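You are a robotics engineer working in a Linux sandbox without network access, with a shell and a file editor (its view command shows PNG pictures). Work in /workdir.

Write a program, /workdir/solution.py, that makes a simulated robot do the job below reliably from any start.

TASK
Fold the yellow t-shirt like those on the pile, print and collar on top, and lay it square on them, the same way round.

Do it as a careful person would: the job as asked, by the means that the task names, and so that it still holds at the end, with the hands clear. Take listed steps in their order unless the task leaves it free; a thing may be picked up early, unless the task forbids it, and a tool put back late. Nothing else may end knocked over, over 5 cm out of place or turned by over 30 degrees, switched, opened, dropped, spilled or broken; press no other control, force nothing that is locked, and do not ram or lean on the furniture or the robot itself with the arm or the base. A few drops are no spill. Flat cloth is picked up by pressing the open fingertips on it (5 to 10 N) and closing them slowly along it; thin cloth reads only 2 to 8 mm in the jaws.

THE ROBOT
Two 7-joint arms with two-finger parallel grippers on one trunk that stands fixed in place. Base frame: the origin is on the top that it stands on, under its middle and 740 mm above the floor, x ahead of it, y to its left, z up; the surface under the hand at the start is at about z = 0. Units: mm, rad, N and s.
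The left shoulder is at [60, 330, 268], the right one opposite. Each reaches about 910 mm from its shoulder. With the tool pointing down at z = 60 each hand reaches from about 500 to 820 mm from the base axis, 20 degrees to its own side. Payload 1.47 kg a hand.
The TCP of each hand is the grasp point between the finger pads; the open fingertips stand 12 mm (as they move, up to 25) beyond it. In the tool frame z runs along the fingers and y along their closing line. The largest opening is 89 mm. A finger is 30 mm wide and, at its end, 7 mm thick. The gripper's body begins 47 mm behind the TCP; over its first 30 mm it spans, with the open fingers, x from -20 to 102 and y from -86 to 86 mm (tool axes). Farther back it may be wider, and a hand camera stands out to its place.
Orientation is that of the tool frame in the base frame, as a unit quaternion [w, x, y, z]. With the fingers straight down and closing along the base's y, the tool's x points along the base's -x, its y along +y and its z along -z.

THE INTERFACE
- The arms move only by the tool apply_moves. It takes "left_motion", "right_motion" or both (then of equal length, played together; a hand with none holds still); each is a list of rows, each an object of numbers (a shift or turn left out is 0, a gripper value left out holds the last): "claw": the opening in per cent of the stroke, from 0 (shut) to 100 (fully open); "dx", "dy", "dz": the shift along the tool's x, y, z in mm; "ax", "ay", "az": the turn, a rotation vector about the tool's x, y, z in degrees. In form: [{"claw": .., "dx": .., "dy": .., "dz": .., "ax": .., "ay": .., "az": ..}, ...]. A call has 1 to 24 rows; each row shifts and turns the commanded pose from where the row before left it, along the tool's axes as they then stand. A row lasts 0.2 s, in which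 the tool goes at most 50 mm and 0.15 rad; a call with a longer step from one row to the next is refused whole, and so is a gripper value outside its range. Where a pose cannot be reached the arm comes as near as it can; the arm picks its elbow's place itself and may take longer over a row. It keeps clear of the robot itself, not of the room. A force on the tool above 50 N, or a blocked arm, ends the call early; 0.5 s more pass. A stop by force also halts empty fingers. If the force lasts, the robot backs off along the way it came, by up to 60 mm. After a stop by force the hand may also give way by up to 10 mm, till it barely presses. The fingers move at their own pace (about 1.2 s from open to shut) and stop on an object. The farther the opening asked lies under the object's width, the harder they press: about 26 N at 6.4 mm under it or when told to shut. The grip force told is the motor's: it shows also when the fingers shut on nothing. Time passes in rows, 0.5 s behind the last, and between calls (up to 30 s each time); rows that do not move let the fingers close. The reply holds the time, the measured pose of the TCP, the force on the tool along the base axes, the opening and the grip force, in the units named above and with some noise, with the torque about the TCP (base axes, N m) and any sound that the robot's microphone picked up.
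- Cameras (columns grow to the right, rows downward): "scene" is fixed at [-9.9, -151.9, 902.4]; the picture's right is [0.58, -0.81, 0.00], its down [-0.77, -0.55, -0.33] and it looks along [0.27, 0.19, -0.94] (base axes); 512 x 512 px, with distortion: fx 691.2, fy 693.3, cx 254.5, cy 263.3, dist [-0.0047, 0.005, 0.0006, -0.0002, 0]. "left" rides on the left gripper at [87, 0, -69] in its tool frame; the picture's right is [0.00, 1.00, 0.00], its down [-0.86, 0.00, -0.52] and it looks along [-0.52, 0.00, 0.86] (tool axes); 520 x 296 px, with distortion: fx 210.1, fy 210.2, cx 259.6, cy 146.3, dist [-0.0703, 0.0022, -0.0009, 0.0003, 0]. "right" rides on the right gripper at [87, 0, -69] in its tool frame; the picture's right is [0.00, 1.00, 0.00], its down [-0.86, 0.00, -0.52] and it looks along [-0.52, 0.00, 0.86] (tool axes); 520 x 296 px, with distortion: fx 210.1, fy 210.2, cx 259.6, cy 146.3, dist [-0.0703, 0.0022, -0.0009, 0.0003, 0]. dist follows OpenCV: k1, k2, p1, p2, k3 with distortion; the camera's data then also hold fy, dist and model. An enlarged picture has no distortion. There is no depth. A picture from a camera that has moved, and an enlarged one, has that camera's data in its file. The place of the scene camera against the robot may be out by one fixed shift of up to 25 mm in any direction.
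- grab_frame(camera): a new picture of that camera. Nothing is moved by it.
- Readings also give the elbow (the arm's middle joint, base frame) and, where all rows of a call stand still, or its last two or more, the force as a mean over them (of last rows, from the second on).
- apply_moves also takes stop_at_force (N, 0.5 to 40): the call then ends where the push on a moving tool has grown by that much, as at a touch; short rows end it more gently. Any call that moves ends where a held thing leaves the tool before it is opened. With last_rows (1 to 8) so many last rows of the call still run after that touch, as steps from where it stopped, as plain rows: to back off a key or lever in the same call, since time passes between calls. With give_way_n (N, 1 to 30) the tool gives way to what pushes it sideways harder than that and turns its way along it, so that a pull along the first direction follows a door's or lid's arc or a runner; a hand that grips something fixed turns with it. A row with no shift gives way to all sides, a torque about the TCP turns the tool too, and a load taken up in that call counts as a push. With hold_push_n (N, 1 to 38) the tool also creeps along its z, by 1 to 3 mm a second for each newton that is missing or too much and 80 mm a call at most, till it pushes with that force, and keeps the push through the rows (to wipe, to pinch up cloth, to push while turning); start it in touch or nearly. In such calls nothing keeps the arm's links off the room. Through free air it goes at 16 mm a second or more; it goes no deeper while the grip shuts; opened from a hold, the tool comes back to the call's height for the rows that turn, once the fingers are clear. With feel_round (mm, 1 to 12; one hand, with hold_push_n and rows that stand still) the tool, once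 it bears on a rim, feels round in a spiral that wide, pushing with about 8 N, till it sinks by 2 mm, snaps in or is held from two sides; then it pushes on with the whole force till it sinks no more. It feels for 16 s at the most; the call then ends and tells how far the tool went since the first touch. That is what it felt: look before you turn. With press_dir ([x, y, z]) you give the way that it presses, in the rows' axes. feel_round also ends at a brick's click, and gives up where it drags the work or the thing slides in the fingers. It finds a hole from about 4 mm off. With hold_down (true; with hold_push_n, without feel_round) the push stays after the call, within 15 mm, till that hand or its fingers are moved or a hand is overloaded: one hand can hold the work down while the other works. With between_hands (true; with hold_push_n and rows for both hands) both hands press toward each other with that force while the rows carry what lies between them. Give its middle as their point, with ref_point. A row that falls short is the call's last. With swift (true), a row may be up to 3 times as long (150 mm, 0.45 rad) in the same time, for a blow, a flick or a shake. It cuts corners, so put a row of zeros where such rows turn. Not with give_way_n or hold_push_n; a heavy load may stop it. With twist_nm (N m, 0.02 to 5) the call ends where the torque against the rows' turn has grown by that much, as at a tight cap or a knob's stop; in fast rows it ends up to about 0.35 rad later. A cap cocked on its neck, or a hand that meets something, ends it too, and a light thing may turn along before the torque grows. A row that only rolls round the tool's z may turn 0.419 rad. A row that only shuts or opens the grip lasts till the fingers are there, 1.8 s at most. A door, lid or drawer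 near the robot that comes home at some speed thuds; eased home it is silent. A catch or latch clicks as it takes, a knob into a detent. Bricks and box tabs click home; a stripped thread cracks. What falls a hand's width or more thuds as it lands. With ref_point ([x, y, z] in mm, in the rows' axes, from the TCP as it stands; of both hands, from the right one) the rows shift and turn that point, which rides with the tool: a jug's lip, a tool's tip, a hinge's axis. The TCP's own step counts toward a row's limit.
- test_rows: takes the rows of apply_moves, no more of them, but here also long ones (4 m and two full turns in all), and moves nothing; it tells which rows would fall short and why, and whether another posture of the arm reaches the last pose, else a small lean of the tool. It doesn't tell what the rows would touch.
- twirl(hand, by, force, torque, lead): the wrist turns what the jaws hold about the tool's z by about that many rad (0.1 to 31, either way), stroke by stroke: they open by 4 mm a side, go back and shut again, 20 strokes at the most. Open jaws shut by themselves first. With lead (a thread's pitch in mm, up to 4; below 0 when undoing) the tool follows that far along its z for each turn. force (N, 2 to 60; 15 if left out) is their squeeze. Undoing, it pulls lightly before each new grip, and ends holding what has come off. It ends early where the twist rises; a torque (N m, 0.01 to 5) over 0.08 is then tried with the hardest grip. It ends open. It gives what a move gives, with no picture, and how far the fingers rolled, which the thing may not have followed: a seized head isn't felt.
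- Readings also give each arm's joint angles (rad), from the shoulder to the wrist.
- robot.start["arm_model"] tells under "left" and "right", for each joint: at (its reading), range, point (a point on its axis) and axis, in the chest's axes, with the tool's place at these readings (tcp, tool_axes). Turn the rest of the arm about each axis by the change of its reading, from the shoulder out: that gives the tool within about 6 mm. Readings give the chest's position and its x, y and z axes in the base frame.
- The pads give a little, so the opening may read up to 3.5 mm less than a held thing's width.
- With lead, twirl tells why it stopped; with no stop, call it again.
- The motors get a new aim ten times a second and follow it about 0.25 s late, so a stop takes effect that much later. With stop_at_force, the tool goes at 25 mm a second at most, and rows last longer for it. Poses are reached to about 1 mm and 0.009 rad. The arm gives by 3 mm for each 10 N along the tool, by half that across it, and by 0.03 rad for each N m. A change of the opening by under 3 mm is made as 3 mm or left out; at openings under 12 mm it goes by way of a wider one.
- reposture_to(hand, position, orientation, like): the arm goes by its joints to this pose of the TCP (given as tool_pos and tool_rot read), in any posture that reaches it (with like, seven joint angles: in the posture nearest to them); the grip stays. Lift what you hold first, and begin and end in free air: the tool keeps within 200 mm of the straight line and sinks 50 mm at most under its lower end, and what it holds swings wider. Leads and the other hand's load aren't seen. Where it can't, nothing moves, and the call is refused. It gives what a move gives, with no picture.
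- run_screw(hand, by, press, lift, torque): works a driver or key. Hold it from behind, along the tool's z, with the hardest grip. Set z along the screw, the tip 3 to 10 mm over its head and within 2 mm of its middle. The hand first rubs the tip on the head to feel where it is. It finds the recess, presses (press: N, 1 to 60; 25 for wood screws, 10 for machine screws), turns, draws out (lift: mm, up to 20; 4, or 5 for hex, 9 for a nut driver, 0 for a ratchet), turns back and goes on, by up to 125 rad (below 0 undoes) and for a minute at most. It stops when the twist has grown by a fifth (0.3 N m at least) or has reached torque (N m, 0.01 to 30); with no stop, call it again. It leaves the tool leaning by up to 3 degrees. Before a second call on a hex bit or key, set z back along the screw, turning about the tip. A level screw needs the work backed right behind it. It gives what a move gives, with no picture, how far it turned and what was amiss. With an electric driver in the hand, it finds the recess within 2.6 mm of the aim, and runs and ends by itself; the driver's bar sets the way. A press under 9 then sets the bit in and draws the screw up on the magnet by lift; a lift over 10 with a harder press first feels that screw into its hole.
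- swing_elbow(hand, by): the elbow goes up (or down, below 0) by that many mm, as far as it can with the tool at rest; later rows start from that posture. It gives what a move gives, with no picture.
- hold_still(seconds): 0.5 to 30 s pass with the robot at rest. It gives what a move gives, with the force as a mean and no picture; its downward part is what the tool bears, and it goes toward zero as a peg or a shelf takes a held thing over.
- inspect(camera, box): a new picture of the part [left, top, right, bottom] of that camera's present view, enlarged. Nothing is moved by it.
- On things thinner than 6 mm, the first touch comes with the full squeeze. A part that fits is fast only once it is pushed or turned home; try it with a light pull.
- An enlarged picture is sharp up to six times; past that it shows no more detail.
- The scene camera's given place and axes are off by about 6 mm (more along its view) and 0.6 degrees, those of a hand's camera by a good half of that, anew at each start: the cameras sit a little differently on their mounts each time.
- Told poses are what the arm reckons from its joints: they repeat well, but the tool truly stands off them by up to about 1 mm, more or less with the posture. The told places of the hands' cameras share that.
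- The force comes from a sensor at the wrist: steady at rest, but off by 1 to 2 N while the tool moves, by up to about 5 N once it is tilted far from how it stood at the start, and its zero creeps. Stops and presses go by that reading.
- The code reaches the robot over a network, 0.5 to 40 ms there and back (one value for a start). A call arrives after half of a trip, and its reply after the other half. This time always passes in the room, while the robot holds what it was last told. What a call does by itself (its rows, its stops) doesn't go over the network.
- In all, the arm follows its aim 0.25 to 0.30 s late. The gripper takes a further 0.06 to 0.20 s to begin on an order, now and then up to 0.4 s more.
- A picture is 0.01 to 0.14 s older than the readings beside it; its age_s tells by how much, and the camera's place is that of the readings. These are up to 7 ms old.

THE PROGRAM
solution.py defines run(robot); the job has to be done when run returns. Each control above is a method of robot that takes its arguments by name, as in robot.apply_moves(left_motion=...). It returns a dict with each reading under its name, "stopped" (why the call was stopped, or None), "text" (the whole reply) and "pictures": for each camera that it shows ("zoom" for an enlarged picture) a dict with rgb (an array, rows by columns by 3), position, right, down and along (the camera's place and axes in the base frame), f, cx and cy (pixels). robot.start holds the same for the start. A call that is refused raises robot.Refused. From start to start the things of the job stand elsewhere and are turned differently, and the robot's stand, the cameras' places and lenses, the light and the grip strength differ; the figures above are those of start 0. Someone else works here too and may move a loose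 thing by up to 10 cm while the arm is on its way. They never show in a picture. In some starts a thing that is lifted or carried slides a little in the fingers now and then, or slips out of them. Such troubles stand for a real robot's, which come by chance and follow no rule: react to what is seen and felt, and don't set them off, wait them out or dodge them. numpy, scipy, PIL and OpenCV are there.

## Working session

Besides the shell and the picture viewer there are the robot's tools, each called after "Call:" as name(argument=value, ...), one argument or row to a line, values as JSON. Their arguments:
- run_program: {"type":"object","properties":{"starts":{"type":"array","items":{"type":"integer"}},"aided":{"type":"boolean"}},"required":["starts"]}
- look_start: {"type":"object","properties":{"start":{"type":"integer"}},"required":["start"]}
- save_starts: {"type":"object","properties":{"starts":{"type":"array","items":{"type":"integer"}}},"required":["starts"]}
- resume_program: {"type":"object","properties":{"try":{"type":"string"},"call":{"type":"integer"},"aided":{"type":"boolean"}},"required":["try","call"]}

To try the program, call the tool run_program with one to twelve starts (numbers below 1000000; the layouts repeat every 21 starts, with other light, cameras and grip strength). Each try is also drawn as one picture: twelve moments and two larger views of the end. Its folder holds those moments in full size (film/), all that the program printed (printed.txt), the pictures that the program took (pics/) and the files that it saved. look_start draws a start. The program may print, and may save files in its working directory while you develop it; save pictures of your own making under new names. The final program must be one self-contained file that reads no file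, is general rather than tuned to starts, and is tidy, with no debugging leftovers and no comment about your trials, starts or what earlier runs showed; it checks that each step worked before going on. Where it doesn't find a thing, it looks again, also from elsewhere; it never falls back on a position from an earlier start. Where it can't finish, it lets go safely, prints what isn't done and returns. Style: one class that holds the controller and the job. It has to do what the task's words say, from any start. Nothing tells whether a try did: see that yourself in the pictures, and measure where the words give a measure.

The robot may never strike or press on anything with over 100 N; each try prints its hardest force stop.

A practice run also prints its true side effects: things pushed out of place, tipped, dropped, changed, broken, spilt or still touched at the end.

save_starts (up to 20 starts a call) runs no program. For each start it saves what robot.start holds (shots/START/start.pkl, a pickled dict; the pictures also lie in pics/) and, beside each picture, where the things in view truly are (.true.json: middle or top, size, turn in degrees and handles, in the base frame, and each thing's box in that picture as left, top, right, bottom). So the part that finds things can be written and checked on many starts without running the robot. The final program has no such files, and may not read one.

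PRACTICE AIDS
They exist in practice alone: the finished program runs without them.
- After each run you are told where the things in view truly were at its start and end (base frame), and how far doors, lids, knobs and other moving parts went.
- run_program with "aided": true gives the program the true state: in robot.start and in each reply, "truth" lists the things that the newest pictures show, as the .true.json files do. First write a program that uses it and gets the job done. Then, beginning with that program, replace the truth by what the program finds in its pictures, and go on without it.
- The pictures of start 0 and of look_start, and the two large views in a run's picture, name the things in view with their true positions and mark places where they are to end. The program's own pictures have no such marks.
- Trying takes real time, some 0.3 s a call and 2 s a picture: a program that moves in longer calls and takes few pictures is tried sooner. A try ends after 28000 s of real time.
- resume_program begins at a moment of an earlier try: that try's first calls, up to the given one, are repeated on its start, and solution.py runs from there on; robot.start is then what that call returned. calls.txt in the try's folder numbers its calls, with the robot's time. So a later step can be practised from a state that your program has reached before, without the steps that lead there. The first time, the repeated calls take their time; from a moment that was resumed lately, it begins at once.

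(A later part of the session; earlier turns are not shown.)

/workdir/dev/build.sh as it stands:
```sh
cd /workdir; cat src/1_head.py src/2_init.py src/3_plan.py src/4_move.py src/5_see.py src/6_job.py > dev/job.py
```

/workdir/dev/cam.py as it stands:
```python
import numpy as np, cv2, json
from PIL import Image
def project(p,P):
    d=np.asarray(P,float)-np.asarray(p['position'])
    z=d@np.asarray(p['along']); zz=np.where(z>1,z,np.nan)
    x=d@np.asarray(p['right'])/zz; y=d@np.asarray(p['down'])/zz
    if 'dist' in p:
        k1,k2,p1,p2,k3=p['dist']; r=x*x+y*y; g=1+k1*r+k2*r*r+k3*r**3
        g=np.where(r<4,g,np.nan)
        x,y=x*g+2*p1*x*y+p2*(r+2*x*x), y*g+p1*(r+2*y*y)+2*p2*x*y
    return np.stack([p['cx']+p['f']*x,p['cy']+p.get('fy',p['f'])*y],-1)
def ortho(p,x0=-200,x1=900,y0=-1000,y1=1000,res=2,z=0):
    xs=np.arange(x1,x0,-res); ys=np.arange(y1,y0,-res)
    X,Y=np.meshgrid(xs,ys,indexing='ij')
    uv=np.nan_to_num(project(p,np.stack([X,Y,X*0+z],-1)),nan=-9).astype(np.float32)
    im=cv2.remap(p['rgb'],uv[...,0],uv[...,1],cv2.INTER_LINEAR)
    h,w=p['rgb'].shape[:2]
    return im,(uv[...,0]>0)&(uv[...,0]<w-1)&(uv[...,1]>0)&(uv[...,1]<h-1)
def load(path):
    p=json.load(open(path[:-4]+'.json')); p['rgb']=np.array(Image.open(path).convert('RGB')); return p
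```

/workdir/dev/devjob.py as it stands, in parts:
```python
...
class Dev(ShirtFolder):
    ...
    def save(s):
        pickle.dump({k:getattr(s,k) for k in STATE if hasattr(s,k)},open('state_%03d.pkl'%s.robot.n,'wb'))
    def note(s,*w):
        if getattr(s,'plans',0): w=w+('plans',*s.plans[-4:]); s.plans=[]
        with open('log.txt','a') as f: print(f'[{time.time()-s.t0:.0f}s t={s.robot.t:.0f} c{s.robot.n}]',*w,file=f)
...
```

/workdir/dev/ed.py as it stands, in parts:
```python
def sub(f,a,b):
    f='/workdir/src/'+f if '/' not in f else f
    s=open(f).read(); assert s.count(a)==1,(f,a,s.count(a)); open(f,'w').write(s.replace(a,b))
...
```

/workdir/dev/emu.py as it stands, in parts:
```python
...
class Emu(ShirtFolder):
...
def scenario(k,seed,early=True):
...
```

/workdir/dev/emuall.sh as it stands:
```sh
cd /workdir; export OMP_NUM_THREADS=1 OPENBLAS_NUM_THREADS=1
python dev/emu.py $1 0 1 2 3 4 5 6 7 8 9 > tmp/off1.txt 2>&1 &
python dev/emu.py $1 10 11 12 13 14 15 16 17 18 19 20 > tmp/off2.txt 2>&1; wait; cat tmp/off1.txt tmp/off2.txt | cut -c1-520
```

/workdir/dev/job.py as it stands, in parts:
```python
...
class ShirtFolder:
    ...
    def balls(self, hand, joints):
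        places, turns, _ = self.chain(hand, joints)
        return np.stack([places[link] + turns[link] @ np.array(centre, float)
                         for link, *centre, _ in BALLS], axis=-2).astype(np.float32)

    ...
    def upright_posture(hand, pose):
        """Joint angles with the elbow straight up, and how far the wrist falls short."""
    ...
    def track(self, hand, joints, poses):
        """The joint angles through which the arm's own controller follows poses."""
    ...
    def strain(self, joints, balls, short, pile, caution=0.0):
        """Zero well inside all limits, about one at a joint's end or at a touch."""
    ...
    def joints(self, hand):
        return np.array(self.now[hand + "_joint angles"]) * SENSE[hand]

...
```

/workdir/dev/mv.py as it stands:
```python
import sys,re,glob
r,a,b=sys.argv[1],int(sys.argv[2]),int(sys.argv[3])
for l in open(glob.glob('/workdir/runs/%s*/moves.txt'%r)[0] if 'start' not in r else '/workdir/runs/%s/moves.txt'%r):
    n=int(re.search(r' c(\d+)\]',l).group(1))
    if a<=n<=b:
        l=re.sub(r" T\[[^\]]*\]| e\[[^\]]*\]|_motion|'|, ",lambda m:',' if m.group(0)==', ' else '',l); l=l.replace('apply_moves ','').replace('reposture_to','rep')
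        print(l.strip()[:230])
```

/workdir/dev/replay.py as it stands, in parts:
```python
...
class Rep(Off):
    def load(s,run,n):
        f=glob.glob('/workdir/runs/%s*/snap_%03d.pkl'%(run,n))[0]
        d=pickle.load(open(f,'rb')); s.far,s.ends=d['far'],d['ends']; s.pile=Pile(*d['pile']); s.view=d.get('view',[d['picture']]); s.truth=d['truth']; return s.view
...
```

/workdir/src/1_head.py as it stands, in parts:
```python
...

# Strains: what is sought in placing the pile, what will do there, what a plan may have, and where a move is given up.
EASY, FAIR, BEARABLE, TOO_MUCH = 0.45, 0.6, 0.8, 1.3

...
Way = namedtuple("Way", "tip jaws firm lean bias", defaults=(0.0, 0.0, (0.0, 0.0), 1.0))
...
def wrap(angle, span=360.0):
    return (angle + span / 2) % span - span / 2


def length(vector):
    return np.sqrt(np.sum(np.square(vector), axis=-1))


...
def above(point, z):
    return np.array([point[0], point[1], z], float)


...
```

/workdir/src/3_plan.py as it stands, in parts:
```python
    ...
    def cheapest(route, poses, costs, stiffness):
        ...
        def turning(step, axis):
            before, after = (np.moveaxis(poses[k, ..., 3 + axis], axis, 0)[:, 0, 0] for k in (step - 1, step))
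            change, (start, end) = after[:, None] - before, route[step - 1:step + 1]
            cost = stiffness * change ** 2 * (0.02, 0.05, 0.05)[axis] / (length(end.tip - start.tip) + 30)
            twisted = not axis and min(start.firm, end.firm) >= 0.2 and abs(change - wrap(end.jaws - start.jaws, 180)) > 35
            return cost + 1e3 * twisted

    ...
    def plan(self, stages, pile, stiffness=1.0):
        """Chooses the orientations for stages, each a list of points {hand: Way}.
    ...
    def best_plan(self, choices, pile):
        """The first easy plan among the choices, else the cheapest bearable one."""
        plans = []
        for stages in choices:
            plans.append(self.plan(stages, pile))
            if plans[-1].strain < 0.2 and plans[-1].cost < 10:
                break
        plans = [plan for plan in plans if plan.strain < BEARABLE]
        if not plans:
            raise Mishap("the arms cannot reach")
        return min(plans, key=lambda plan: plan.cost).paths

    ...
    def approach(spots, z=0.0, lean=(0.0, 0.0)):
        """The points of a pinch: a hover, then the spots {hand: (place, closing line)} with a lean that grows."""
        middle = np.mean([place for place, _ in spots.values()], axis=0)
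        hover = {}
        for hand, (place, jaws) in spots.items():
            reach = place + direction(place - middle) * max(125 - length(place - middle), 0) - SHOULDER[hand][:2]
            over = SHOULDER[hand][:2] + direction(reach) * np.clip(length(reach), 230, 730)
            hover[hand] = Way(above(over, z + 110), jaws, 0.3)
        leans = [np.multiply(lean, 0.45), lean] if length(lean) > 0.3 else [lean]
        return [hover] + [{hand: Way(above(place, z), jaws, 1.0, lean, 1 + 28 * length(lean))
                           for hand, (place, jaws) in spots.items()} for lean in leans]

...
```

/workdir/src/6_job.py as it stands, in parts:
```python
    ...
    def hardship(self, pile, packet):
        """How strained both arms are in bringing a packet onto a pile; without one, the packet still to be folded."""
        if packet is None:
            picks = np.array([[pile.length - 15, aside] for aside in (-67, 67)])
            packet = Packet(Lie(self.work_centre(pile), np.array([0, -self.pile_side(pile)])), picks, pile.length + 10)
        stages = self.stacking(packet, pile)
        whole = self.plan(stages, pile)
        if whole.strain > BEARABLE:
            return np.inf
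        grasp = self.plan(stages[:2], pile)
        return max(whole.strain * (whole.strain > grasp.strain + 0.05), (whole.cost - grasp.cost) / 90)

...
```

```bash
cd /workdir && cat > tmp/dbg15.py <<'E'
import sys; sys.path.insert(0,'/workdir/dev')
import emu
from emu import *
old=Emu.foresee
def fs(s,paths):
    r=old(s,paths)
    if r[2].max()>0.8 and getattr(s,'dbg',0):
        print('foresee',r[0],r[1],r[2])
        for h,p in paths.items():
            q=s.track(h,s.joints(h),p); b=s.balls(h,q); u,sh=s.upright_posture(h,p); bu=s.balls(h,u)
            print(h,'\n',np.hstack([p,q,s.strain(q,b,0,None)[:,None],s.strain(u,bu,sh,None)[:,None]]).round(2))
    return r
Emu.foresee=fs
op=Emu.pinch
def pinch(s,paths,*a):
    s.dbg=1
    print('pinch',{h:p.round().tolist() for h,p in paths.items()})
    try: return op(s,paths,*a)
    finally: s.dbg=0
Emu.pinch=pinch
print(scenario(int(sys.argv[2]),abs(int(sys.argv[1])),int(sys.argv[1])>0))
E
python tmp/dbg15.py -3 15 | cut -c1-260; python - <<'E'
import pickle
d=pickle.load(open('/workdir/shots/15/start.pkl','rb'))
for j in d['arm_model']['left']['joints'] if 'joints' in d['arm_model']['left'] else d['arm_model']['left']: print(j)
E
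```

```text
pinch {'right': [[167.0, -126.0, 110.0, 92.0, 12.0, 12.0], [150.0, -158.0, 55.0, 92.0, 12.0, 12.0], [134.0, -189.0, 0.0, 92.0, 24.0, 0.0]], 'left': [[99.0, 103.0, 110.0, -88.0, 0.0, -12.0], [97.0, 119.0, 55.0, -88.0, 12.0, -12.0], [94.0, 135.0, 0.0, -88.0, 12.
pinch {'right': [[435.0, -180.0, 110.0, 92.0, 0.0, 0.0], [435.0, -180.0, 0.0, 92.0, 0.0, 0.0]], 'left': [[445.0, 151.0, 110.0, -88.0, 0.0, 0.0], [445.0, 151.0, 0.0, -88.0, 0.0, 0.0]]}
pinch {'left': [[196.0, 145.0, 110.0, 2.0, 12.0, 0.0], [196.0, 180.0, 55.0, 2.0, 12.0, 0.0], [196.0, 216.0, 0.0, 2.0, 24.0, -12.0]], 'right': [[395.0, 224.0, 110.0, 2.0, 12.0, 12.0], [370.0, 223.0, 55.0, 2.0, 12.0, 0.0], [344.0, 222.0, 0.0, -13.0, 12.0, 0.0]]}
foresee 4 None [10.29  7.77  2.56  0.59  0.  ]
left 
 [[350.   130.23 200.     1.83  12.     0.    -0.53  -0.23  -0.     2.27  -0.11   1.28  -0.51   0.     0.  ]
 [311.56 133.84 177.5    1.83  12.     0.    -0.54  -0.33  -0.02   2.43  -0.13   1.22  -0.54   0.     0.  ]
 [273.12 137.46 155.     1.83  12.     0.    -0.57  -0.43  -0.05   2.58  -0.16   1.17  -0.57   0.     0.  ]
 [234.68 141.07 132.5    1.83  12.     0.    -0.6   -0.52  -0.09   2.71  -0.2    1.12  -0.61   0.     0.  ]
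 [196.24 144.69 110.     1.83  12.     0.    -0.65  -0.62  -0.13   2.85  -0.26   1.08  -0.65   0.     0.  ]]
foresee 5 None [0.   0.09 0.71 1.38 1.64 1.81]
left 
 [[196.24 144.69 110.     1.83  12.     0.    -0.65  -0.62  -0.13   2.85  -0.26   1.08  -0.65   0.     0.  ]
 [196.27 162.5   93.75   1.83  15.    -1.71  -0.63  -0.61  -0.06   2.89  -0.26   1.05  -0.56   0.     0.01]
 [196.3  180.32  77.5    1.83  18.    -3.42  -0.59  -0.57   0.01   2.93  -0.26   1.02  -0.46   0.01   0.02]
 [196.33 198.13  61.25   1.83  21.    -5.12  -0.55  -0.51   0.09   2.95  -0.25   0.99  -0.36   0.04   0.05]
 [196.36 215.94  45.     1.83  24.    -6.83  -0.51  -0.43   0.17   2.96  -0.24   0.96  -0.25   0.05   0.05]
 [196.36 215.94  17.6    1.83  24.    -6.83  -0.54  -0.3    0.18   2.97  -0.3    0.83  -0.19   0.08   0.08]]
right 
 [[395.19 224.17 110.     1.83  12.    12.     0.92   0.66   0.     1.4    0.34   1.06   0.75   0.     0.  ]
 [382.46 223.64  93.75  -1.92  12.     7.29   0.97   0.7   -0.03   1.38   0.3    1.09   0.86   0.     0.  ]
 [369.72 223.12  77.5   -5.67  12.     2.58   1.02   0.74  -0.05   1.34   0.26   1.13   0.96   0.     0.  ]
 [356.98 222.59  61.25  -9.42  12.    -2.12   1.05   0.79  -0.07   1.29   0.24   1.19   1.06   0.     0.  ]
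 [344.24 222.07  45.   -13.17  12.    -6.83   1.08   0.86  -0.08   1.22   0.23   1.26   1.15   0.     0.  ]
 [344.24 222.07  14.62 -13.17  12.    -6.83   1.08   0.9   -0.08   1.23   0.24   1.2    1.14   0.     0.  ]]
pinch {'left': [[159.0, -193.0, 110.0, 2.0, 0.0, -12.0], [217.0, -191.0, 0.0, 2.0, 0.0, 12.0], [217.0, -191.0, 0.0, 2.0, 0.0, 12.0]], 'right': [[409.0, -185.0, 110.0, 2.0, 0.0, 0.0], [351.0, -187.0, 0.0, 17.0, 12.0, 12.0], [351.0, -187.0, 0.0, 2.0, 12.0, 24.0]
== 15 room fold:14/0.24 fold:6/0.03 halve:28/0.42 !!an arm has no room in halve:1343>pinch:18>pinch:648>glide:543 l[196, 144, 110, 1, 12, 0] q[-0.65 -0.62 -0.13  2.85 -0.26  1.08 -0.65] r[395, 224, 109, 1, 12, 12] q[0.92 0.66 0.   1.4  0.34 1.06 0.75]
 bring:11/0.15 stack:44/0.15 return
at
range
point
axis
slides
tcp
tool_axes
```

```bash
cd /workdir && cat dev/ed.py && python - <<'E'
import sys; sys.path.insert(0,'dev')
from ed import *
sub('3_plan.py','''        leans = [np.multiply(lean, 0.45), lean] if length(lean) > 0.3 else [lean]
        return [hover] + [{hand: Way(above(place, z), jaws, 1.0, lean, 1 + 28 * length(lean))
                           for hand, (place, jaws) in spots.items()} for lean in leans]''','''        return [hover] + [{hand: Way(above(place, z), jaws, 1.0, now, 1 + 28 * length(now))
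                           for hand, (place, jaws) in spots.items()} for now in [(0.0, 0.0)] + [lean] * any(lean)]''')
sub('3_plan.py','''            twisted = not axis and min(start.firm, end.firm) >= 0.2 and abs(change - wrap(end.jaws - start.jaws, 180)) > 35
            return cost + 1e3 * twisted''','''            firm = min(start.firm, end.firm)
            most = (1, 1, 360) if firm >= 1 else (35 if firm >= 0.2 else 720, 360, 360)
            return cost + 1e3 * (abs(change - (not axis) * wrap(end.jaws - start.jaws, 180)) > most[axis])''')
E
bash dev/build.sh; time bash dev/emuall.sh -3
```

```text
def sub(f,a,b):
    f='/workdir/src/'+f if '/' not in f else f
    s=open(f).read(); assert s.count(a)==1,(f,a,s.count(a)); open(f,'w').write(s.replace(a,b))
def between(f,a,b,new):
    f='/workdir/src/'+f if '/' not in f else f
    s=open(f).read(); i=s.index(a); k=s.index(b,i); open(f,'w').write(s[:i]+new+s[k:])
== 0 room fold:6/0.03 fold:5/0.02 halve:12/0.06 bring:21/0.07 stack:47/0.13 return 7s
== 1 [l>[323 417]] room:1/0.00 fold:5/0.01 fold:5/0.03 halve:13/0.08 bring:25/0.17 stack:29/0.18 [l>[198 -87]] return 19s
== 2 room fold:6/0.05 fold:5/0.01 halve:19/0.08 bring:77/0.85 stack:77/0.85 !!the arms cannot reach in stack:1395>best_plan:416 l[153, 524, 360, 0, -11, 0] q[ 1.4  -0.92 -0.    2.32 -0.21  1.71  1.36] r[400, -440, 260, 0, 0, 0] q[-0.31 -0.41 -0.    2.28 -0.    1.28 -0.31]
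   left strain 0.00 at [ 95 590  86 -74   0   0] q [ 1.44 -0.56  0.    2.91  0.    0.79  2.73] short 0 rear -52 front 160
   right strain 0.85 at [ 97 454  86 -74  60 -36] q [1.25 1.18 0.   0.92 1.32 1.14 1.48] short 1 rear -18 front 354
   gap 25 [52, 0, 15] [131 590 186 -74   0   0] [133 454 186 -74  60 -36]
 return 11s
== 3 room fold:10/0.18 fold:5/0.03 halve:21/0.08 bring:7/0.01 stack:44/0.25 return 6s
== 4 room fold:8/0.11 fold:5/0.04 halve:18/0.15 bring:6/0.00 stack:25/0.01 return 5s
== 5 [r>[392 297]] [l>[362 349]] room:6/0.00 fold:6/0.05 fold:5/0.02 halve:21/0.02 bring:6/0.00 stack:37/0.15 [l>[392 297]] [l>[322 257]] return 17s
== 6 room fold:7/0.17 fold:6/0.04 halve:16/0.25 [l>[373 461]] bring:6/0.01 stack:38/0.21 [l>[216 548]] return 9s
== 7 room fold:6/0.08 fold:5/0.04 halve:15/0.12 bring:6/0.00 stack:26/0.01 return 5s
== 8 [r>[ 363 -348]] room:25/0.33 fold:5/0.02 fold:7/0.12 halve:11/0.06 bring:26/0.33 stack:39/0.33 [r>[ 260 -154]] return 9s
== 9 room fold:7/0.09 fold:5/0.01 halve:18/0.02 [l>[391 664]] [l>[344 490]] bring:7/0.00 stack:36/0.06 [l>[391 664]] [l>[294 689]] return 16s
== 10 [l>[326 371]] room:6/0.00 fold:5/0.03 fold:5/0.01 halve:21/0.02 bring:6/0.00 stack:28/0.06 [l>[276 115]] return 12s
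== 11 room fold:5/0.02 fold:5/0.05 halve:12/0.03 bring:7/0.00 stack:24/0.03 return 6s
== 12 room fold:6/0.03 fold:5/0.02 halve:14/0.07 bring:23/0.14 stack:41/0.14 return 6s
== 13 room fold:8/0.07 fold:5/0.02 halve:15/0.22 [l>[377 619]] [l>[345 361]] bring:10/0.10 stack:29/0.10 [l>[377 619]] [l>[218 638]] return 22s
== 14 room fold:5/0.03 fold:5/0.02 halve:18/0.26 bring:7/0.02 stack:33/0.03 return 8s
== 15 room fold:14/0.24 fold:6/0.03 halve:27/0.12 bring:15/0.32 stack:48/0.32 return 5s
== 16 room fold:5/0.04 fold:5/0.02 halve:19/0.18 bring:6/0.00 stack:42/0.24 return 4s
== 17 room fold:5/0.02 fold:5/0.01 halve:18/0.05 bring:6/0.00 stack:33/0.17 return 3s
== 18 room fold:5/0.03 fold:5/0.02 halve:19/0.26 bring:6/0.00 stack:28/0.04 return 3s
== 19 [l>[278 363]] room:16/0.33 fold:33/0.69 fold:5/0.01 halve:31/0.26 bring:17/0.35 stack:44/0.35 [l>[267 284]] return 8s
== 20 [r>[292  -3]] [l>[427  33]] [l>[339 362]] room:7/0.01 fold:5/0.01 fold:5/0.03 halve:26/0.05 bring:7/0.02 stack:25/0.04 [l>[402 130]] [l>[266  94]] return 15s
real	1m44.398s
user	3m5.058s
sys	0m6.324s
```

```bash
cd /workdir && python - <<'E'
import sys; sys.path.insert(0,'dev')
from ed import *
sub('1_head.py','''# Strains: what is sought in placing the pile, what will do there, what a plan may have, and where a move is given up.
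EASY, FAIR, BEARABLE, TOO_MUCH = 0.45, 0.6, 0.8, 1.3''','''# Strains: what is sought in placing the pile, what will do there, what a tilt or a drift may bring,
# what a plan may have, and where a move is given up.
EASY, FAIR, BEARABLE, UTMOST, TOO_MUCH = 0.45, 0.6, 0.8, 1.0, 1.3''')
sub('3_plan.py','plans = [plan for plan in plans if plan.strain < BEARABLE]','plans = [plan for plan in plans if plan.strain < UTMOST]')
sub('3_plan.py','else the cheapest bearable one','else the cheapest feasible one')
sub('6_job.py','if whole.strain > BEARABLE:','if whole.strain > UTMOST:')
E
bash dev/build.sh; export OMP_NUM_THREADS=1 OPENBLAS_NUM_THREADS=1; (for s in 1 2 3 4 5 6; do python dev/emu.py -$s 2; done > tmp/o1.txt 2>&1 &  for s in 5 6 7 8; do python dev/emu.py -$s 19 15; done > tmp/o2.txt 2>&1; wait); cut -c1-400 tmp/o1.txt tmp/o2.txt
```

```text
== 2 room fold:6/0.04 fold:5/0.01 halve:20/0.06 [l>[231 458]] bring:7/0.00 stack:52/0.11 [r>[230 538]] return 19s
== 2 room fold:7/0.07 fold:5/0.01 halve:19/0.08 bring:7/0.01 stack:71/0.62 return 9s
== 2 room fold:6/0.05 fold:5/0.01 halve:19/0.08 bring:6/0.00 stack:77/0.85 return 10s
== 2 room fold:5/0.04 fold:5/0.03 halve:15/0.08 bring:6/0.00 stack:78/0.89 return 10s
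== 2 room fold:5/0.01 fold:5/0.04 halve:11/0.25 bring:6/0.01 stack:66/0.48 return 8s
== 2 room fold:4/0.00 fold:5/0.03 halve:12/0.06 bring:6/0.00 stack:67/0.53 return 9s
== 19 [l>[286 361]] room:17/0.33 fold:15/0.21 fold:6/0.02 halve:27/0.07 bring:16/0.22 stack:44/0.22 [l>[275 282]] return 9s
== 15 room fold:19/0.47 fold:6/0.01 halve:22/0.31 bring:13/0.15 stack:56/0.40 return 5s
== 19 [l>[278 367]] room:15/0.33 fold:14/0.19 fold:6/0.02 halve:33/0.12 bring:16/0.34 stack:44/0.34 [l>[267 288]] return 8s
== 15 room fold:14/0.13 fold:7/0.04 halve:26/0.31 bring:14/0.19 stack:47/0.19 return 4s
== 19 [l>[288 363]] room:15/0.33 fold:11/0.15 fold:6/0.00 halve:17/0.02 bring:16/0.31 stack:42/0.31 [l>[277 284]] return 7s
== 15 room fold:16/0.22 fold:6/0.01 halve:27/0.08 bring:14/0.19 stack:59/0.19 return 6s
== 19 [l>[283 364]] room:17/0.33 fold:14/0.15 fold:6/0.02 halve:39/0.19 bring:16/0.33 stack:43/0.33 [l>[271 285]] return 6s
== 15 room fold:15/0.20 fold:6/0.02 halve:26/0.06 bring:16/0.34 stack:46/0.34 return 4s
```

```bash
cd /workdir && cp -r src tmp/src_050 && cat > solution.py <<'E'
import sys; sys.path.insert(0,'/workdir/dev')
from devjob import *
class Late(Exception): pass
class Timed(Dev):
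    def make_room(s):
        if time.time()-s.t0>3000: raise Late()
        return super().make_room()
def run(robot):
    j=Timed(robot)
    try: j.run()
    except Exception: j.note(traceback.format_exc())
    j.note('END'); j.save()
E
cp solution.py tmp/batch_solution.py; python -c "import solution"
```

```text
(no output)
```

Call:
run_program(
  starts=[66,70,73,74,77,80,81,78,82,75,72,64],
  aided=true,
)

```text
start 66: the program ran to its end; ended at 339 s after 165 calls; force stops 0; side effects: none; picture: runs/050_start66/film.png
truly, at the start (base frame, mm): yellow t-shirt middle [253.0, 15.0, 26.0], its own corners (two of the hem, then the upper outer ends) [[235.0, 18.0, 1.0], [281.0, -31.0, 1.0], [310.0, -61.0, 5.0], [172.0, 72.0, 1.0]], the middle of its top edge [280.0, -97.0, 1.0], 24% lying open; folded yellow t-shirt middle [318.0, 348.0, 52.0], turned 111.0 degrees; folded yellow t-shirt middle [315.0, 344.0, 31.0], turned 112.0 degrees; folded yellow t-shirt middle [318.0, 349.0, 10.0], turned 109.0 degrees
truly, at the end (base frame, mm): yellow t-shirt middle [360.0, -30.0, 4.0], its own corners (two of the hem, then the upper outer ends) [[513.0, -254.0, 7.0], [211.0, -253.0, 11.0], [131.0, 95.0, 9.0], [536.0, 50.0, 1.0]], the middle of its top edge [364.0, 167.0, 2.0], 93% lying open

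start 70: the program ran to its end; ended at 287 s after 139 calls; force stops 0; side effects: none; picture: runs/050_start70/film.png
truly, at the start (base frame, mm): yellow t-shirt middle [309.0, 16.0, 26.0], its own corners (two of the hem, then the upper outer ends) [[290.0, 17.0, 1.0], [341.0, -27.0, 1.0], [373.0, -54.0, 5.0], [223.0, 64.0, 1.0]], the middle of its top edge [347.0, -93.0, 1.0], 24% lying open; folded yellow t-shirt middle [326.0, 321.0, 52.0], turned 91.0 degrees; folded yellow t-shirt middle [318.0, 314.0, 31.0], turned 93.0 degrees; folded yellow t-shirt middle [325.0, 323.0, 10.0], turned 90.0 degrees
truly, at the end (base frame, mm): yellow t-shirt middle [305.0, -67.0, 7.0], its own corners (two of the hem, then the upper outer ends) [[513.0, -209.0, 11.0], [518.0, 84.0, 15.0], [191.0, 172.0, 6.0], [196.0, -312.0, 1.0]], the middle of its top edge [215.0, -61.0, 2.0], 78% lying open; folded yellow t-shirt middle [325.0, 321.0, 52.0], turned 91.0 degrees; folded yellow t-shirt middle [317.0, 315.0, 31.0], turned 92.0 degrees; folded yellow t-shirt middle [325.0, 323.0, 10.0], turned 90.0 degrees

start 73: the program ran to its end; ended at 340 s after 178 calls; force stops 0; side effects: none; picture: runs/050_start73/film.png
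truly, at the start (base frame, mm): yellow t-shirt middle [308.0, -216.0, 26.0], its own corners (two of the hem, then the upper outer ends) [[294.0, -203.0, 1.0], [303.0, -270.0, 1.0], [309.0, -311.0, 5.0], [276.0, -123.0, 1.0]], the middle of its top edge [263.0, -322.0, 1.0], 24% lying open; folded yellow t-shirt middle [277.0, 111.0, 52.0], turned 79.0 degrees; folded yellow t-shirt middle [272.0, 114.0, 31.0], turned 80.0 degrees; folded yellow t-shirt middle [279.0, 118.0, 10.0], turned 78.0 degrees
truly, at the end (base frame, mm): yellow t-shirt middle [282.0, 93.0, 77.0], its own corners (two of the hem, then the upper outer ends) [[189.0, 93.0, 76.0], [197.0, 158.0, 69.0], [282.0, 93.0, 67.0], [299.0, 62.0, 77.0]], the middle of its top edge [169.0, 121.0, 65.0], 27% lying open; folded yellow t-shirt middle [269.0, 107.0, 52.0], turned 78.0 degrees; folded yellow t-shirt middle [264.0, 111.0, 31.0], turned 79.0 degrees
The shirt lies folded on the pile.

start 74: the program ran to its end; ended at 340 s after 170 calls; force stops 0; side effects: none; picture: runs/050_start74/film.png
truly, at the start (base frame, mm): yellow t-shirt middle [235.0, 53.0, 26.0], its own corners (two of the hem, then the upper outer ends) [[221.0, 66.0, 1.0], [229.0, 0.0, 1.0], [235.0, -42.0, 5.0], [204.0, 146.0, 1.0]], the middle of its top edge [189.0, -53.0, 1.0], 24% lying open; folded yellow t-shirt middle [364.0, 349.0, 52.0], turned 76.0 degrees; folded yellow t-shirt middle [359.0, 351.0, 31.0], turned 77.0 degrees; folded yellow t-shirt middle [366.0, 354.0, 10.0], turned 75.0 degrees
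truly, at the end (base frame, mm): yellow t-shirt middle [369.0, -33.0, 5.0], its own corners (two of the hem, then the upper outer ends) [[517.0, -231.0, 2.0], [208.0, -240.0, 4.0], [148.0, 91.0, 5.0], [539.0, 83.0, 1.0]], the middle of its top edge [382.0, 163.0, 2.0], 90% lying open

start 77: the program ran to its end; ended at 344 s after 176 calls; force stops 0; side effects: none; picture: runs/050_start77/film.png
truly, at the start (base frame, mm): yellow t-shirt middle [295.0, 28.0, 26.0], its own corners (two of the hem, then the upper outer ends) [[279.0, 39.0, 1.0], [298.0, -25.0, 1.0], [311.0, -65.0, 5.0], [249.0, 116.0, 1.0]], the middle of its top edge [267.0, -83.0, 1.0], 24% lying open; folded yellow t-shirt middle [296.0, 491.0, 52.0], turned 98.0 degrees; folded yellow t-shirt middle [290.0, 480.0, 31.0], turned 99.0 degrees; folded yellow t-shirt middle [294.0, 487.0, 10.0], turned 96.0 degrees
truly, at the end (base frame, mm): yellow t-shirt middle [379.0, -64.0, 16.0], its own corners (two of the hem, then the upper outer ends) [[426.0, 113.0, 2.0], [345.0, -50.0, 3.0], [399.0, -336.0, 1.0], [397.0, 119.0, 4.0]], the middle of its top edge [417.0, -109.0, 9.0], 40% lying open

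start 80: the program ran to its end; ended at 358 s after 187 calls; force stops 0; side effects: none; picture: runs/050_start80/film.png
truly, at the start (base frame, mm): yellow t-shirt middle [354.0, -10.0, 26.0], its own corners (two of the hem, then the upper outer ends) [[336.0, -5.0, 1.0], [376.0, -59.0, 1.0], [401.0, -92.0, 5.0], [281.0, 57.0, 1.0]], the middle of its top edge [367.0, -124.0, 1.0], 24% lying open; folded yellow t-shirt middle [277.0, 402.0, 52.0], turned 97.0 degrees; folded yellow t-shirt middle [270.0, 391.0, 31.0], turned 99.0 degrees; folded yellow t-shirt middle [275.0, 399.0, 10.0], turned 96.0 degrees
truly, at the end (base frame, mm): yellow t-shirt middle [295.0, 411.0, 76.0], its own corners (two of the hem, then the upper outer ends) [[196.0, 385.0, 68.0], [182.0, 425.0, 68.0], [303.0, 472.0, 71.0], [350.0, 323.0, 71.0]], the middle of its top edge [186.0, 390.0, 68.0], 26% lying open; folded yellow t-shirt middle [277.0, 402.0, 52.0], turned 97.0 degrees; folded yellow t-shirt middle [270.0, 391.0, 31.0], turned 99.0 degrees; folded yellow t-shirt middle [275.0, 399.0, 10.0], turned 96.0 degrees
The shirt lies folded on the pile.

start 81: the program ran to its end; ended at 413 s after 224 calls; force stops 0; side effects: none; picture: runs/050_start81/film.png
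truly, at the start (base frame, mm): yellow t-shirt middle [327.0, -19.0, 26.0], its own corners (two of the hem, then the upper outer ends) [[310.0, -13.0, 1.0], [345.0, -70.0, 1.0], [367.0, -105.0, 5.0], [260.0, 53.0, 1.0]], the middle of its top edge [330.0, -134.0, 1.0], 24% lying open; folded yellow t-shirt middle [328.0, 388.0, 52.0], turned 73.0 degrees; folded yellow t-shirt middle [323.0, 388.0, 31.0], turned 74.0 degrees; folded yellow t-shirt middle [330.0, 390.0, 10.0], turned 72.0 degrees
truly, at the end (base frame, mm): yellow t-shirt middle [349.0, 390.0, 77.0], its own corners (two of the hem, then the upper outer ends) [[250.0, 385.0, 74.0], [257.0, 429.0, 76.0], [356.0, 445.0, 71.0], [337.0, 352.0, 71.0]], the middle of its top edge [244.0, 408.0, 66.0], 26% lying open; folded yellow t-shirt middle [328.0, 388.0, 52.0], turned 73.0 degrees; folded yellow t-shirt middle [323.0, 388.0, 31.0], turned 74.0 degrees; folded yellow t-shirt middle [330.0, 390.0, 10.0], turned 72.0 degrees
The shirt lies folded on the pile.

start 78: the program ran to its end; ended at 317 s after 161 calls; force stops 0; side effects: none; picture: runs/050_start78/film.png
truly, at the start (base frame, mm): yellow t-shirt middle [233.0, 148.0, 26.0], its own corners (two of the hem, then the upper outer ends) [[214.0, 147.0, 1.0], [268.0, 108.0, 1.0], [303.0, 84.0, 5.0], [143.0, 188.0, 1.0]], the middle of its top edge [280.0, 43.0, 1.0], 24% lying open; folded yellow t-shirt middle [290.0, 512.0, 52.0], turned 81.0 degrees; folded yellow t-shirt middle [285.0, 514.0, 31.0], turned 82.0 degrees; folded yellow t-shirt middle [292.0, 520.0, 10.0], turned 79.0 degrees
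truly, at the end (base frame, mm): yellow t-shirt middle [403.0, 1.0, 13.0], its own corners (two of the hem, then the upper outer ends) [[444.0, 259.0, 15.0], [457.0, 37.0, 2.0], [428.0, -252.0, 16.0], [266.0, 111.0, 1.0]], the middle of its top edge [335.0, -130.0, 2.0], 45% lying open; folded yellow t-shirt middle [290.0, 512.0, 52.0], turned 81.0 degrees; folded yellow t-shirt middle [285.0, 514.0, 31.0], turned 82.0 degrees; folded yellow t-shirt middle [292.0, 520.0, 10.0], turned 79.0 degrees

start 82: the program ran to its end; ended at 861 s after 698 calls; force stops 0; side effects: kid tee on the floor; picture: runs/050_start82/film.png
truly, at the start (base frame, mm): yellow t-shirt middle [216.0, -133.0, 26.0], its own corners (two of the hem, then the upper outer ends) [[197.0, -129.0, 1.0], [239.0, -181.0, 1.0], [265.0, -214.0, 5.0], [140.0, -69.0, 1.0]], the middle of its top edge [232.0, -247.0, 1.0], 24% lying open; folded yellow t-shirt middle [274.0, 281.0, 52.0], turned 82.0 degrees
truly, at the end (base frame, mm): yellow t-shirt middle [438.0, -3.0, -725.0], its own corners (two of the hem, then the upper outer ends) [[548.0, 149.0, -729.0], [511.0, -80.0, -738.0], [410.0, -211.0, -737.0], [487.0, 164.0, -739.0]], the middle of its top edge [424.0, -39.0, -738.0], 36% lying open; folded yellow t-shirt middle [277.0, 287.0, 52.0], turned 82.0 degrees; folded yellow t-shirt middle [271.0, 289.0, 31.0], turned 83.0 degrees; folded yellow t-shirt middle [275.0, 289.0, 10.0], turned 81.0 degrees
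Not done: the shirt is not in sight

start 75: the program ran to its end; ended at 334 s after 184 calls; force stops 0; side effects: none; picture: runs/050_start75/film.png
truly, at the start (base frame, mm): yellow t-shirt middle [209.0, -3.0, 26.0], its own corners (two of the hem, then the upper outer ends) [[227.0, -7.0, 1.0], [185.0, 45.0, 1.0], [158.0, 77.0, 5.0], [285.0, -66.0, 1.0]], the middle of its top edge [191.0, 111.0, 1.0], 24% lying open; folded yellow t-shirt middle [287.0, -416.0, 52.0], turned -79.0 degrees; folded yellow t-shirt middle [293.0, -405.0, 31.0], turned -78.0 degrees; folded yellow t-shirt middle [289.0, -412.0, 10.0], turned -81.0 degrees
truly, at the end (base frame, mm): yellow t-shirt middle [264.0, -425.0, 76.0], its own corners (two of the hem, then the upper outer ends) [[349.0, -373.0, 76.0], [367.0, -444.0, 75.0], [266.0, -449.0, 75.0], [212.0, -355.0, 77.0]], the middle of its top edge [374.0, -406.0, 64.0], 27% lying open; folded yellow t-shirt middle [287.0, -416.0, 52.0], turned -79.0 degrees; folded yellow t-shirt middle [293.0, -405.0, 31.0], turned -78.0 degrees; folded yellow t-shirt middle [289.0, -412.0, 10.0], turned -81.0 degrees
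The shirt lies folded on the pile.

start 72: the program ran to its end; ended at 420 s after 217 calls; force stops 0; side effects: none; picture: runs/050_start72/film.png
truly, at the start (base frame, mm): yellow t-shirt middle [291.0, 351.0, 26.0], its own corners (two of the hem, then the upper outer ends) [[277.0, 363.0, 1.0], [288.0, 297.0, 1.0], [295.0, 256.0, 5.0], [257.0, 443.0, 1.0]], the middle of its top edge [250.0, 243.0, 1.0], 24% lying open; folded yellow t-shirt middle [291.0, 692.0, 52.0], turned 75.0 degrees; folded yellow t-shirt middle [285.0, 693.0, 31.0], turned 76.0 degrees; folded yellow t-shirt middle [292.0, 696.0, 10.0], turned 73.0 degrees
truly, at the end (base frame, mm): yellow t-shirt middle [299.0, 699.0, 76.0], its own corners (two of the hem, then the upper outer ends) [[206.0, 720.0, 74.0], [246.0, 772.0, 81.0], [311.0, 744.0, 71.0], [284.0, 645.0, 71.0]], the middle of its top edge [209.0, 760.0, 64.0], 28% lying open; folded yellow t-shirt middle [287.0, 705.0, 52.0], turned 63.0 degrees; folded yellow t-shirt middle [282.0, 698.0, 31.0], turned 63.0 degrees; folded yellow t-shirt middle [283.0, 697.0, 10.0], turned 63.0 degrees
The shirt lies folded on the pile.

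start 64: the program ran to its end; ended at 336 s after 165 calls; force stops 0; side effects: kid pile was pushed out of place; picture: runs/050_start64/film.png
truly, at the start (base frame, mm): yellow t-shirt middle [215.0, 195.0, 26.0], its own corners (two of the hem, then the upper outer ends) [[233.0, 189.0, 1.0], [197.0, 245.0, 1.0], [174.0, 281.0, 5.0], [284.0, 124.0, 1.0]], the middle of its top edge [210.0, 310.0, 1.0], 24% lying open; folded yellow t-shirt middle [204.0, -80.0, 52.0], turned -104.0 degrees; folded yellow t-shirt middle [210.0, -82.0, 31.0], turned -103.0 degrees; folded yellow t-shirt middle [203.0, -85.0, 10.0], turned -105.0 degrees
truly, at the end (base frame, mm): yellow t-shirt middle [385.0, 3.0, 7.0], its own corners (two of the hem, then the upper outer ends) [[474.0, -57.0, 2.0], [190.0, -167.0, 13.0], [214.0, 185.0, 8.0], [537.0, 81.0, 10.0]], the middle of its top edge [470.0, 152.0, 2.0], 71% lying open
```

```bash
cd /workdir && cat tmp/seq.py && python tmp/seq.py 050 | cut -c1-900
```

```text
import re,glob,sys
for b in sys.argv[1:]:
  for d in sorted(glob.glob(f'/workdir/runs/{b}_start*')):
    out=[]
    try: L=open(d+'/log.txt').read().split('\n')
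    except: continue
    for l in L:
        m=re.search(r'c(\d+)\]\s+area (\d+) print (\d+)',l)
        if m: out.append(f'{int(m.group(2))//1000}'+('p' if int(m.group(3))>1500 else '')+f'@{m.group(1)}')
        m=re.search(r'> (trail|spread|lay_out|fold_side|set_down|halve|stack|tuck|take_away)',l)
        if m:
            k={'trail':'T','spread':'S','lay_out':'L','fold_side':'F','set_down':'D','halve':'H','stack':'K','tuck':'U','take_away':'A'}[m.group(1)]
            if k=='S': k+='+' if re.search(r'\] 1 ',l) else '-'
            out.append(k)
        m=re.search(r'span (\d+)',l)
        if m: out[-1]+=f'({m.group(1)})'
        if re.search('slipped|missed|no room|reach|MISHAP|free way',l): out.append('!'+l.split('] ')[1][:22].replace(' ','_'))
    s=' '.join(out); print(d[-11:],s if '-a' in sys.argv else s.split(' F')[0]+(' F' if ' F' in s else ''))
050_start64 35@30 A D 24@47 24@81 T 54@93 T 57@106 S+(429) 90@121 S-(438) 114p@136 L S-(311) 91@152 L
050_start66 35@33 T 56@47 T 50p@60 S+(450) 71p@75 S-(371) 116p@90 T 63p@103 S+(474) 109@118 L 140p@135 L S-(389) 101@151 L
050_start70 34@32 T 46@45 T 45@58 T 49@71 S+(415) 62@86 S-(340) 103@101 T 51@114 S+(480) 93p@129 S-(480)
050_start72 34@32 T 58@46 T 48@58 S+(490) 103@73 S-(480) 119@88 L 138@105 F
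050_start73 33@34 33@46 T 56@58 S+(472) 101@73 L 145@90 F
050_start74 34@32 T 65p@47 T 60p@60 S+(477) 50@75 S-(350) 94@90 L 99p@107 S-(395) 100p@122 L 141p@141 L S-(391) 108@157 L
050_start75 35@36 T 52@49 S+(477) 92@64 S-(477) 109@79 L 137@100 F
050_start77 34@32 T 63@44 T 53@57 S+(480) 88@72 S-(476) 102@87 L 134@105 F
050_start78 34@32 T 41@44 T 55@56 T 51p@70 S+(480) 67p@85 S-(472) 95p@100 L 139@119 F
050_start80 34@33 T 56@46 T 61p@59 S+(480) 102p@74 S-(480) 115p@89 L 137@107 F
050_start81 34@32 T 52@46 S+(456) 91p@62 S- !the_cloth_slipped_out D 57p@83 T 63@96 S+(480) 93@111 S-(480) 115@128 L 138@145 F
050_start82 34@32 34@42 T 57@57 S+(474) !MISHAP_the_shirt_is_no !MISHAP_the_shirt_is_no !MISHAP_the_shirt_is_no !MISHAP_the_shirt_is_no
```

```bash
cd /workdir && python tmp/seq.py 050 -a | cut -c1-700; echo; head -40 runs/050_start82/log.txt | cut -c1-230; cat dev/snaps.py | head -30
```

```text
050_start64 35@30 A D 24@47 24@81 T 54@93 T 57@106 S+(429) 90@121 S-(438) 114p@136 L S-(311) 91@152 L
050_start66 35@33 T 56@47 T 50p@60 S+(450) 71p@75 S-(371) 116p@90 T 63p@103 S+(474) 109@118 L 140p@135 L S-(389) 101@151 L
050_start70 34@32 T 46@45 T 45@58 T 49@71 S+(415) 62@86 S-(340) 103@101 T 51@114 S+(480) 93p@129 S-(480)
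050_start72 34@32 T 58@46 T 48@58 S+(490) 103@73 S-(480) 119@88 L 138@105 F 108@121 F 79@137 H K
050_start73 33@34 33@46 T 56@58 S+(472) 101@73 L 145@90 F 108@106 F 73@122 H K
050_start74 34@32 T 65p@47 T 60p@60 S+(477) 50@75 S-(350) 94@90 L 99p@107 S-(395) 100p@122 L 141p@141 L S-(391) 108@157 L
050_start75 35@36 T 52@49 S+(477) 92@64 S-(477) 109@79 L 137@100 F 110@116 F 77@132 H K
050_start77 34@32 T 63@44 T 53@57 S+(480) 88@72 S-(476) 102@87 L 134@105 F 106@121 F 76@137 H !MISHAP_the_cloth_slipp 37p@154 T 34p@168 T
050_start78 34@32 T 41@44 T 55@56 T 51p@70 S+(480) 67p@85 S-(472) 95p@100 L 139@119 F 102@135 F !MISHAP_the_arms_cannot 102@137 T 55p@151 S+(480)
050_start80 34@33 T 56@46 T 61p@59 S+(480) 102p@74 S-(480) 115p@89 L 137@107 F 106@123 F 75@139 H K
050_start81 34@32 T 52@46 S+(456) 91p@62 S- !the_cloth_slipped_out D 57p@83 T 63@96 S+(480) 93@111 S-(480) 115@128 L 138@145 F 107@161 F 73@177 H K
050_start82 34@32 34@42 T 57@57 S+(474) !MISHAP_the_shirt_is_no !MISHAP_the_shirt_is_no !MISHAP_the_shirt_is_no !MISHAP_the_shirt_is_no

[1s t=1 c1] > find_pile
[26s t=16 c11]   true [[197, -129, 1], [239, -181, 1], [265, -214, 5], [140, -69, 1]] neck [232.0, -247.0, 1.0] 0.24
[35s t=20 c14]   true [[197, -129, 1], [239, -181, 1], [265, -214, 5], [140, -69, 1]] neck [232.0, -247.0, 1.0] 0.24
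[45s t=25 c17]   true [[197, -129, 1], [239, -181, 1], [265, -214, 5], [140, -69, 1]] neck [232.0, -247.0, 1.0] 0.24
[49s t=27 c20]   true [[197, -129, 1], [239, -181, 1], [265, -214, 5], [140, -69, 1]] neck [232.0, -247.0, 1.0] 0.24
[58s t=31 c23]   true [[197, -129, 1], [239, -181, 1], [265, -214, 5], [140, -69, 1]] neck [232.0, -247.0, 1.0] 0.24
[65s t=35 c26]   true [[197, -129, 1], [239, -181, 1], [265, -214, 5], [140, -69, 1]] neck [232.0, -247.0, 1.0] 0.24
[66s t=35 c26] calibrated left 5 [315.7 274.3  60.7  -0.8   1.2   1.5] [-1.5  1.5  2.4] [2.8]
[69s t=36 c29]   true [[197, -129, 1], [239, -181, 1], [265, -214, 5], [140, -69, 1]] neck [232.0, -247.0, 1.0] 0.24
[69s t=36 c29]   pile Pile(centre=array([276.6, 280.9]), collar=np.float64(172.56858825683594), length=np.float64(213.95794943204152), width=np.float64(179.3233329985219), top=np.float64(60.72566318576123), mark=array([-39.4,   1.
[69s t=36 c29] > see_shirt
[75s t=39 c32]   true [[197, -129, 1], [239, -181, 1], [265, -214, 5], [140, -69, 1]] neck [232.0, -247.0, 1.0] 0.24
[75s t=39 c32]   area 34444 print 0
[77s t=39 c32] > shove 4 ('left', array([263.9, 183. ,  -5.9, 622.6,  12. ,   0. ]), array([ 0, -1])) plans 41/0.33 15/0.33
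[103s t=52 c36] > check_pile
[108s t=54 c39]   true [[197, -129, 1], [239, -181, 1], [265, -214, 5], [140, -69, 1]] neck [232.0, -247.0, 1.0] 0.24
[108s t=54 c39]   pile Pile(centre=array([290.4, 364.6]), collar=np.float64(170.5376739501953), length=np.float64(213.95794943204152), width=np.float64(179.3233329985219), top=np.float64(60.72566318576123), mark=array([-39.4,   1.
[108s t=54 c39] > see_shirt
[116s t=58 c42]   true [[197, -129, 1], [239, -181, 1], [265, -214, 5], [140, -69, 1]] neck [232.0, -247.0, 1.0] 0.24
[116s t=58 c42]   area 34436 print 0
[116s t=58 c42] > trail [108. -48.]
[117s t=58 c42] > pinch 50 plans 0/0.02
[252s t=74 c47]   grip [6.7]
[565s t=88 c53] > see_shirt
[574s t=94 c57]   true [[323, 0, 2], [468, -177, 2], [386, -248, 10], [355, 177, 1]] neck [311.0, -33.0, 2.0] 0.4
[575s t=94 c57]   area 57224 print 0
[575s t=94 c57] > spread [array([338., 218.]), array([ 400., -250.])] 1 False
[575s t=94 c57] > pinch plans 0/0.00
[641s t=105 c62]   grip [4.9, 4.3]
[680s t=108 c63] > stretch 28.44160249604684
[722s t=110 c64]   span 474.0 stopped in row 3 (right hand): the force on the tool changed by as much as was asked; the commanded pose now lies on the row's line, as far along as the tool got
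[893s t=117 c67] > see_shirt
[908s t=123 c72]   true [[548, 149, -729], [511, -80, -738], [410, -211, -737], [487, 164, -739]] neck [424.0, -39.0, -738.0] 0.36
[909s t=123 c72] > find_pile
[928s t=136 c82]   true [[548, 149, -729], [511, -80, -738], [410, -211, -737], [487, 164, -739]] neck [424.0, -39.0, -738.0] 0.36
[934s t=138 c85]   true [[548, 149, -729], [511, -80, -738], [410, -211, -737], [487, 164, -739]] neck [424.0, -39.0, -738.0] 0.36
[942s t=144 c88]   true [[548, 149, -729], [511, -80, -738], [410, -211, -737], [487, 164, -739]] neck [424.0, -39.0, -738.0] 0.36
[950s t=149 c91]   true [[548, 149, -729], [511, -80, -738], [410, -211, -737], [487, 164, -739]] neck [424.0, -39.0, -738.0] 0.36
[955s t=150 c94]   true [[548, 149, -729], [511, -80, -738], [410, -211, -737], [487, 164, -739]] neck [424.0, -39.0, -738.0] 0.36
[961s t=154 c97]   true [[548, 149, -729], [511, -80, -738], [410, -211, -737], [487, 164, -739]] neck [424.0, -39.0, -738.0] 0.36
"snaps.py 'RUNGLOB:n1,n2|all' ... [box=x0,x1,y0,y1] [res=2] : top views of the program's looks"
import sys,glob,pickle; sys.path.insert(0,'/workdir/dev')
from cam import *
box=(60,640,-420,380); res=2; z=3; files=[]
for a in sys.argv[1:]:
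    if a.startswith('box='): box=[int(v) for v in a[4:].split(',')]
    elif a.startswith('res='): res=float(a[4:])
    elif a.startswith('z='): z=float(a[2:])
    else:
        r,_,ns=a.partition(':')
        for d in sorted(glob.glob('/workdir/runs/%s'%(r if 'start' in r else r+'*'))):
            fs=sorted(glob.glob(d+'/snap_*.pkl'))
            if ns.startswith('s'): fs=eval('fs[%s]'%ns[1:].replace('..',':'))
            elif ns: fs=[f for f in fs if str(int(f[-7:-4])) in ns.split(',')]
            files+=fs
ims=[]; x0,x1,y0,y1=box
px=lambda p:(int((y1-p[1])/res),int((x1-p[0])/res))
for f in files:
    d=pickle.load(open(f,'rb')); im=ortho(d['picture'],*box,res,z)[0].copy()
    for x in range(-(-x0//100)*100,x1,100): im[px((x,0))[1]-1,::5]=255
    for y in range(-(-y0//100)*100,y1,100): im[::5,px((0,y))[0]-1]=255 if y else (255,0,0)
    for t in d['truth'] or []:
        if 'own_corners' in t:
            for n,p in zip('HHSSN',t['own_corners']+[t['neck']]): cv2.putText(im,n,(px(p)[0]-4,px(p)[1]+4),0,.4,(255,0,0),1)
    cv2.putText(im,f.split('/')[-2].replace('_start','s')+' c'+f[-7:-4],(4,14),0,.45,(255,255,255),1); ims.append(im)
cols=max(1,1650//ims[0].shape[1])
while len(ims)>cols and len(ims)%cols: ims.append(ims[0]*0)
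Image.fromarray(np.vstack([np.hstack(ims[i:i+cols]) for i in range(0,len(ims),cols)])).save('/workdir/tmp/a.png')
```

```bash
cd /workdir && python dev/mv.py 050_start82 58 68 | cut -c1-260; python dev/snaps.py 050_start82:57 box=60,640,-420,380 res=1.5; ls runs/050_start82/film | head -20; cp tmp/a.png tmp/b.png
```

```text
[579s t=98 c58] rep {hand: left} l:[347,200,110,-65,0,0] F[0.6,0.2,0.0] o88.4 q3=-0.0 r:[400,-440,260,0,0,0] F[-0.1,-0.1,0.4] o35.1 q3=-0.0
[582s t=100 c59] rep {hand: right} l:[347,200,110,-65,0,0] F[0.5,0.1,0.0] o88.4 q3=-0.0 r:[398,-231,110,95,0,0] F[0.0,-0.1,0.5] o35.1 q3=0.0
[583s t=101 c60] {left: 1,right: 1} l:[347,200,110,-65,0,0] F[0.5,0.1,0.0] o40.0 q3=-0.0 r:[398,-231,110,95,0,0] F[0.1,0.0,0.4] o40.3 q3=0.0
[591s t=102 c61] {left: 3,right: 3} l:[347,200,9,-65,0,0] F[0.4,0.3,0.2] o40.0 q3=0.0 r:[398,-231,9,95,0,0] F[0.0,-0.1,0.3] o40.3 q3=0.0
[641s t=105 c62] {left: 3,right: 3,hold_push_n: 7.0} l:[348,198,1,-65,0,0] F[-1.5,0.6,7.9] o4.9 q3=0.0 r:[400,-230,2,95,0,0] F[1.0,-0.4,7.7] o4.3 q3=0.0
[680s t=108 c63] {left: 9,right: 9} l:[350,176,379,-72,0,0] F[0.4,0.2,-0.2] o4.9 q3=0.0 r:[349,-247,379,89,0,1] F[0.3,0.7,-0.4] o4.3 q3=0.0
[722s t=110 c64] {left: 3,right: 3,stop_at_force: 2.5} l:[349,202,379,-72,0,0] F[0.2,-1.9,-0.7] o4.9 q3=-0.0 r:[350,-272,380,89,0,0] F[0.0,2.3,0.2] o4.3 q3=-0.0 stopped in row 3 (right hand): the force on the tool changed by as mu
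[812s t=114 c65] {left: 16,right: 16} l:[437,197,23,-72,0,0] F[0.4,-1.0,-0.4] o4.9 q3=-0.0 r:[437,-270,21,89,0,0] F[0.1,1.0,0.5] o4.1 q3=-0.1
[861s t=115 c66] {left: 3,right: 3} l:[438,198,23,-72,0,0] F[0.1,0.3,-0.1] o36.0 q3=-0.0 r:[437,-270,21,88,0,0] F[-0.1,-0.3,0.4] o35.1 q3=-0.1
[893s t=117 c67] {left: 3,right: 3} l:[441,197,123,-72,0,0] F[0.5,0.3,-0.2] o36.0 q3=-0.0 r:[440,-271,122,88,0,0] F[0.1,-0.2,0.1] o35.1 q3=-0.1
[901s t=119 c68] rep {hand: right} l:[441,197,123,-72,0,0] F[0.3,0.5,-0.2] o36.0 q3=-0.0 r:[400,-440,260,0,0,0] F[0.0,-0.2,0.4] o35.1 q3=-0.0
00_0s.png
01_39s.png
02_65s.png
03_105s.png
04_160s.png
05_200s.png
06_287s.png
07_359s.png
08_498s.png
09_691s.png
10_769s.png
11_861s.png
```

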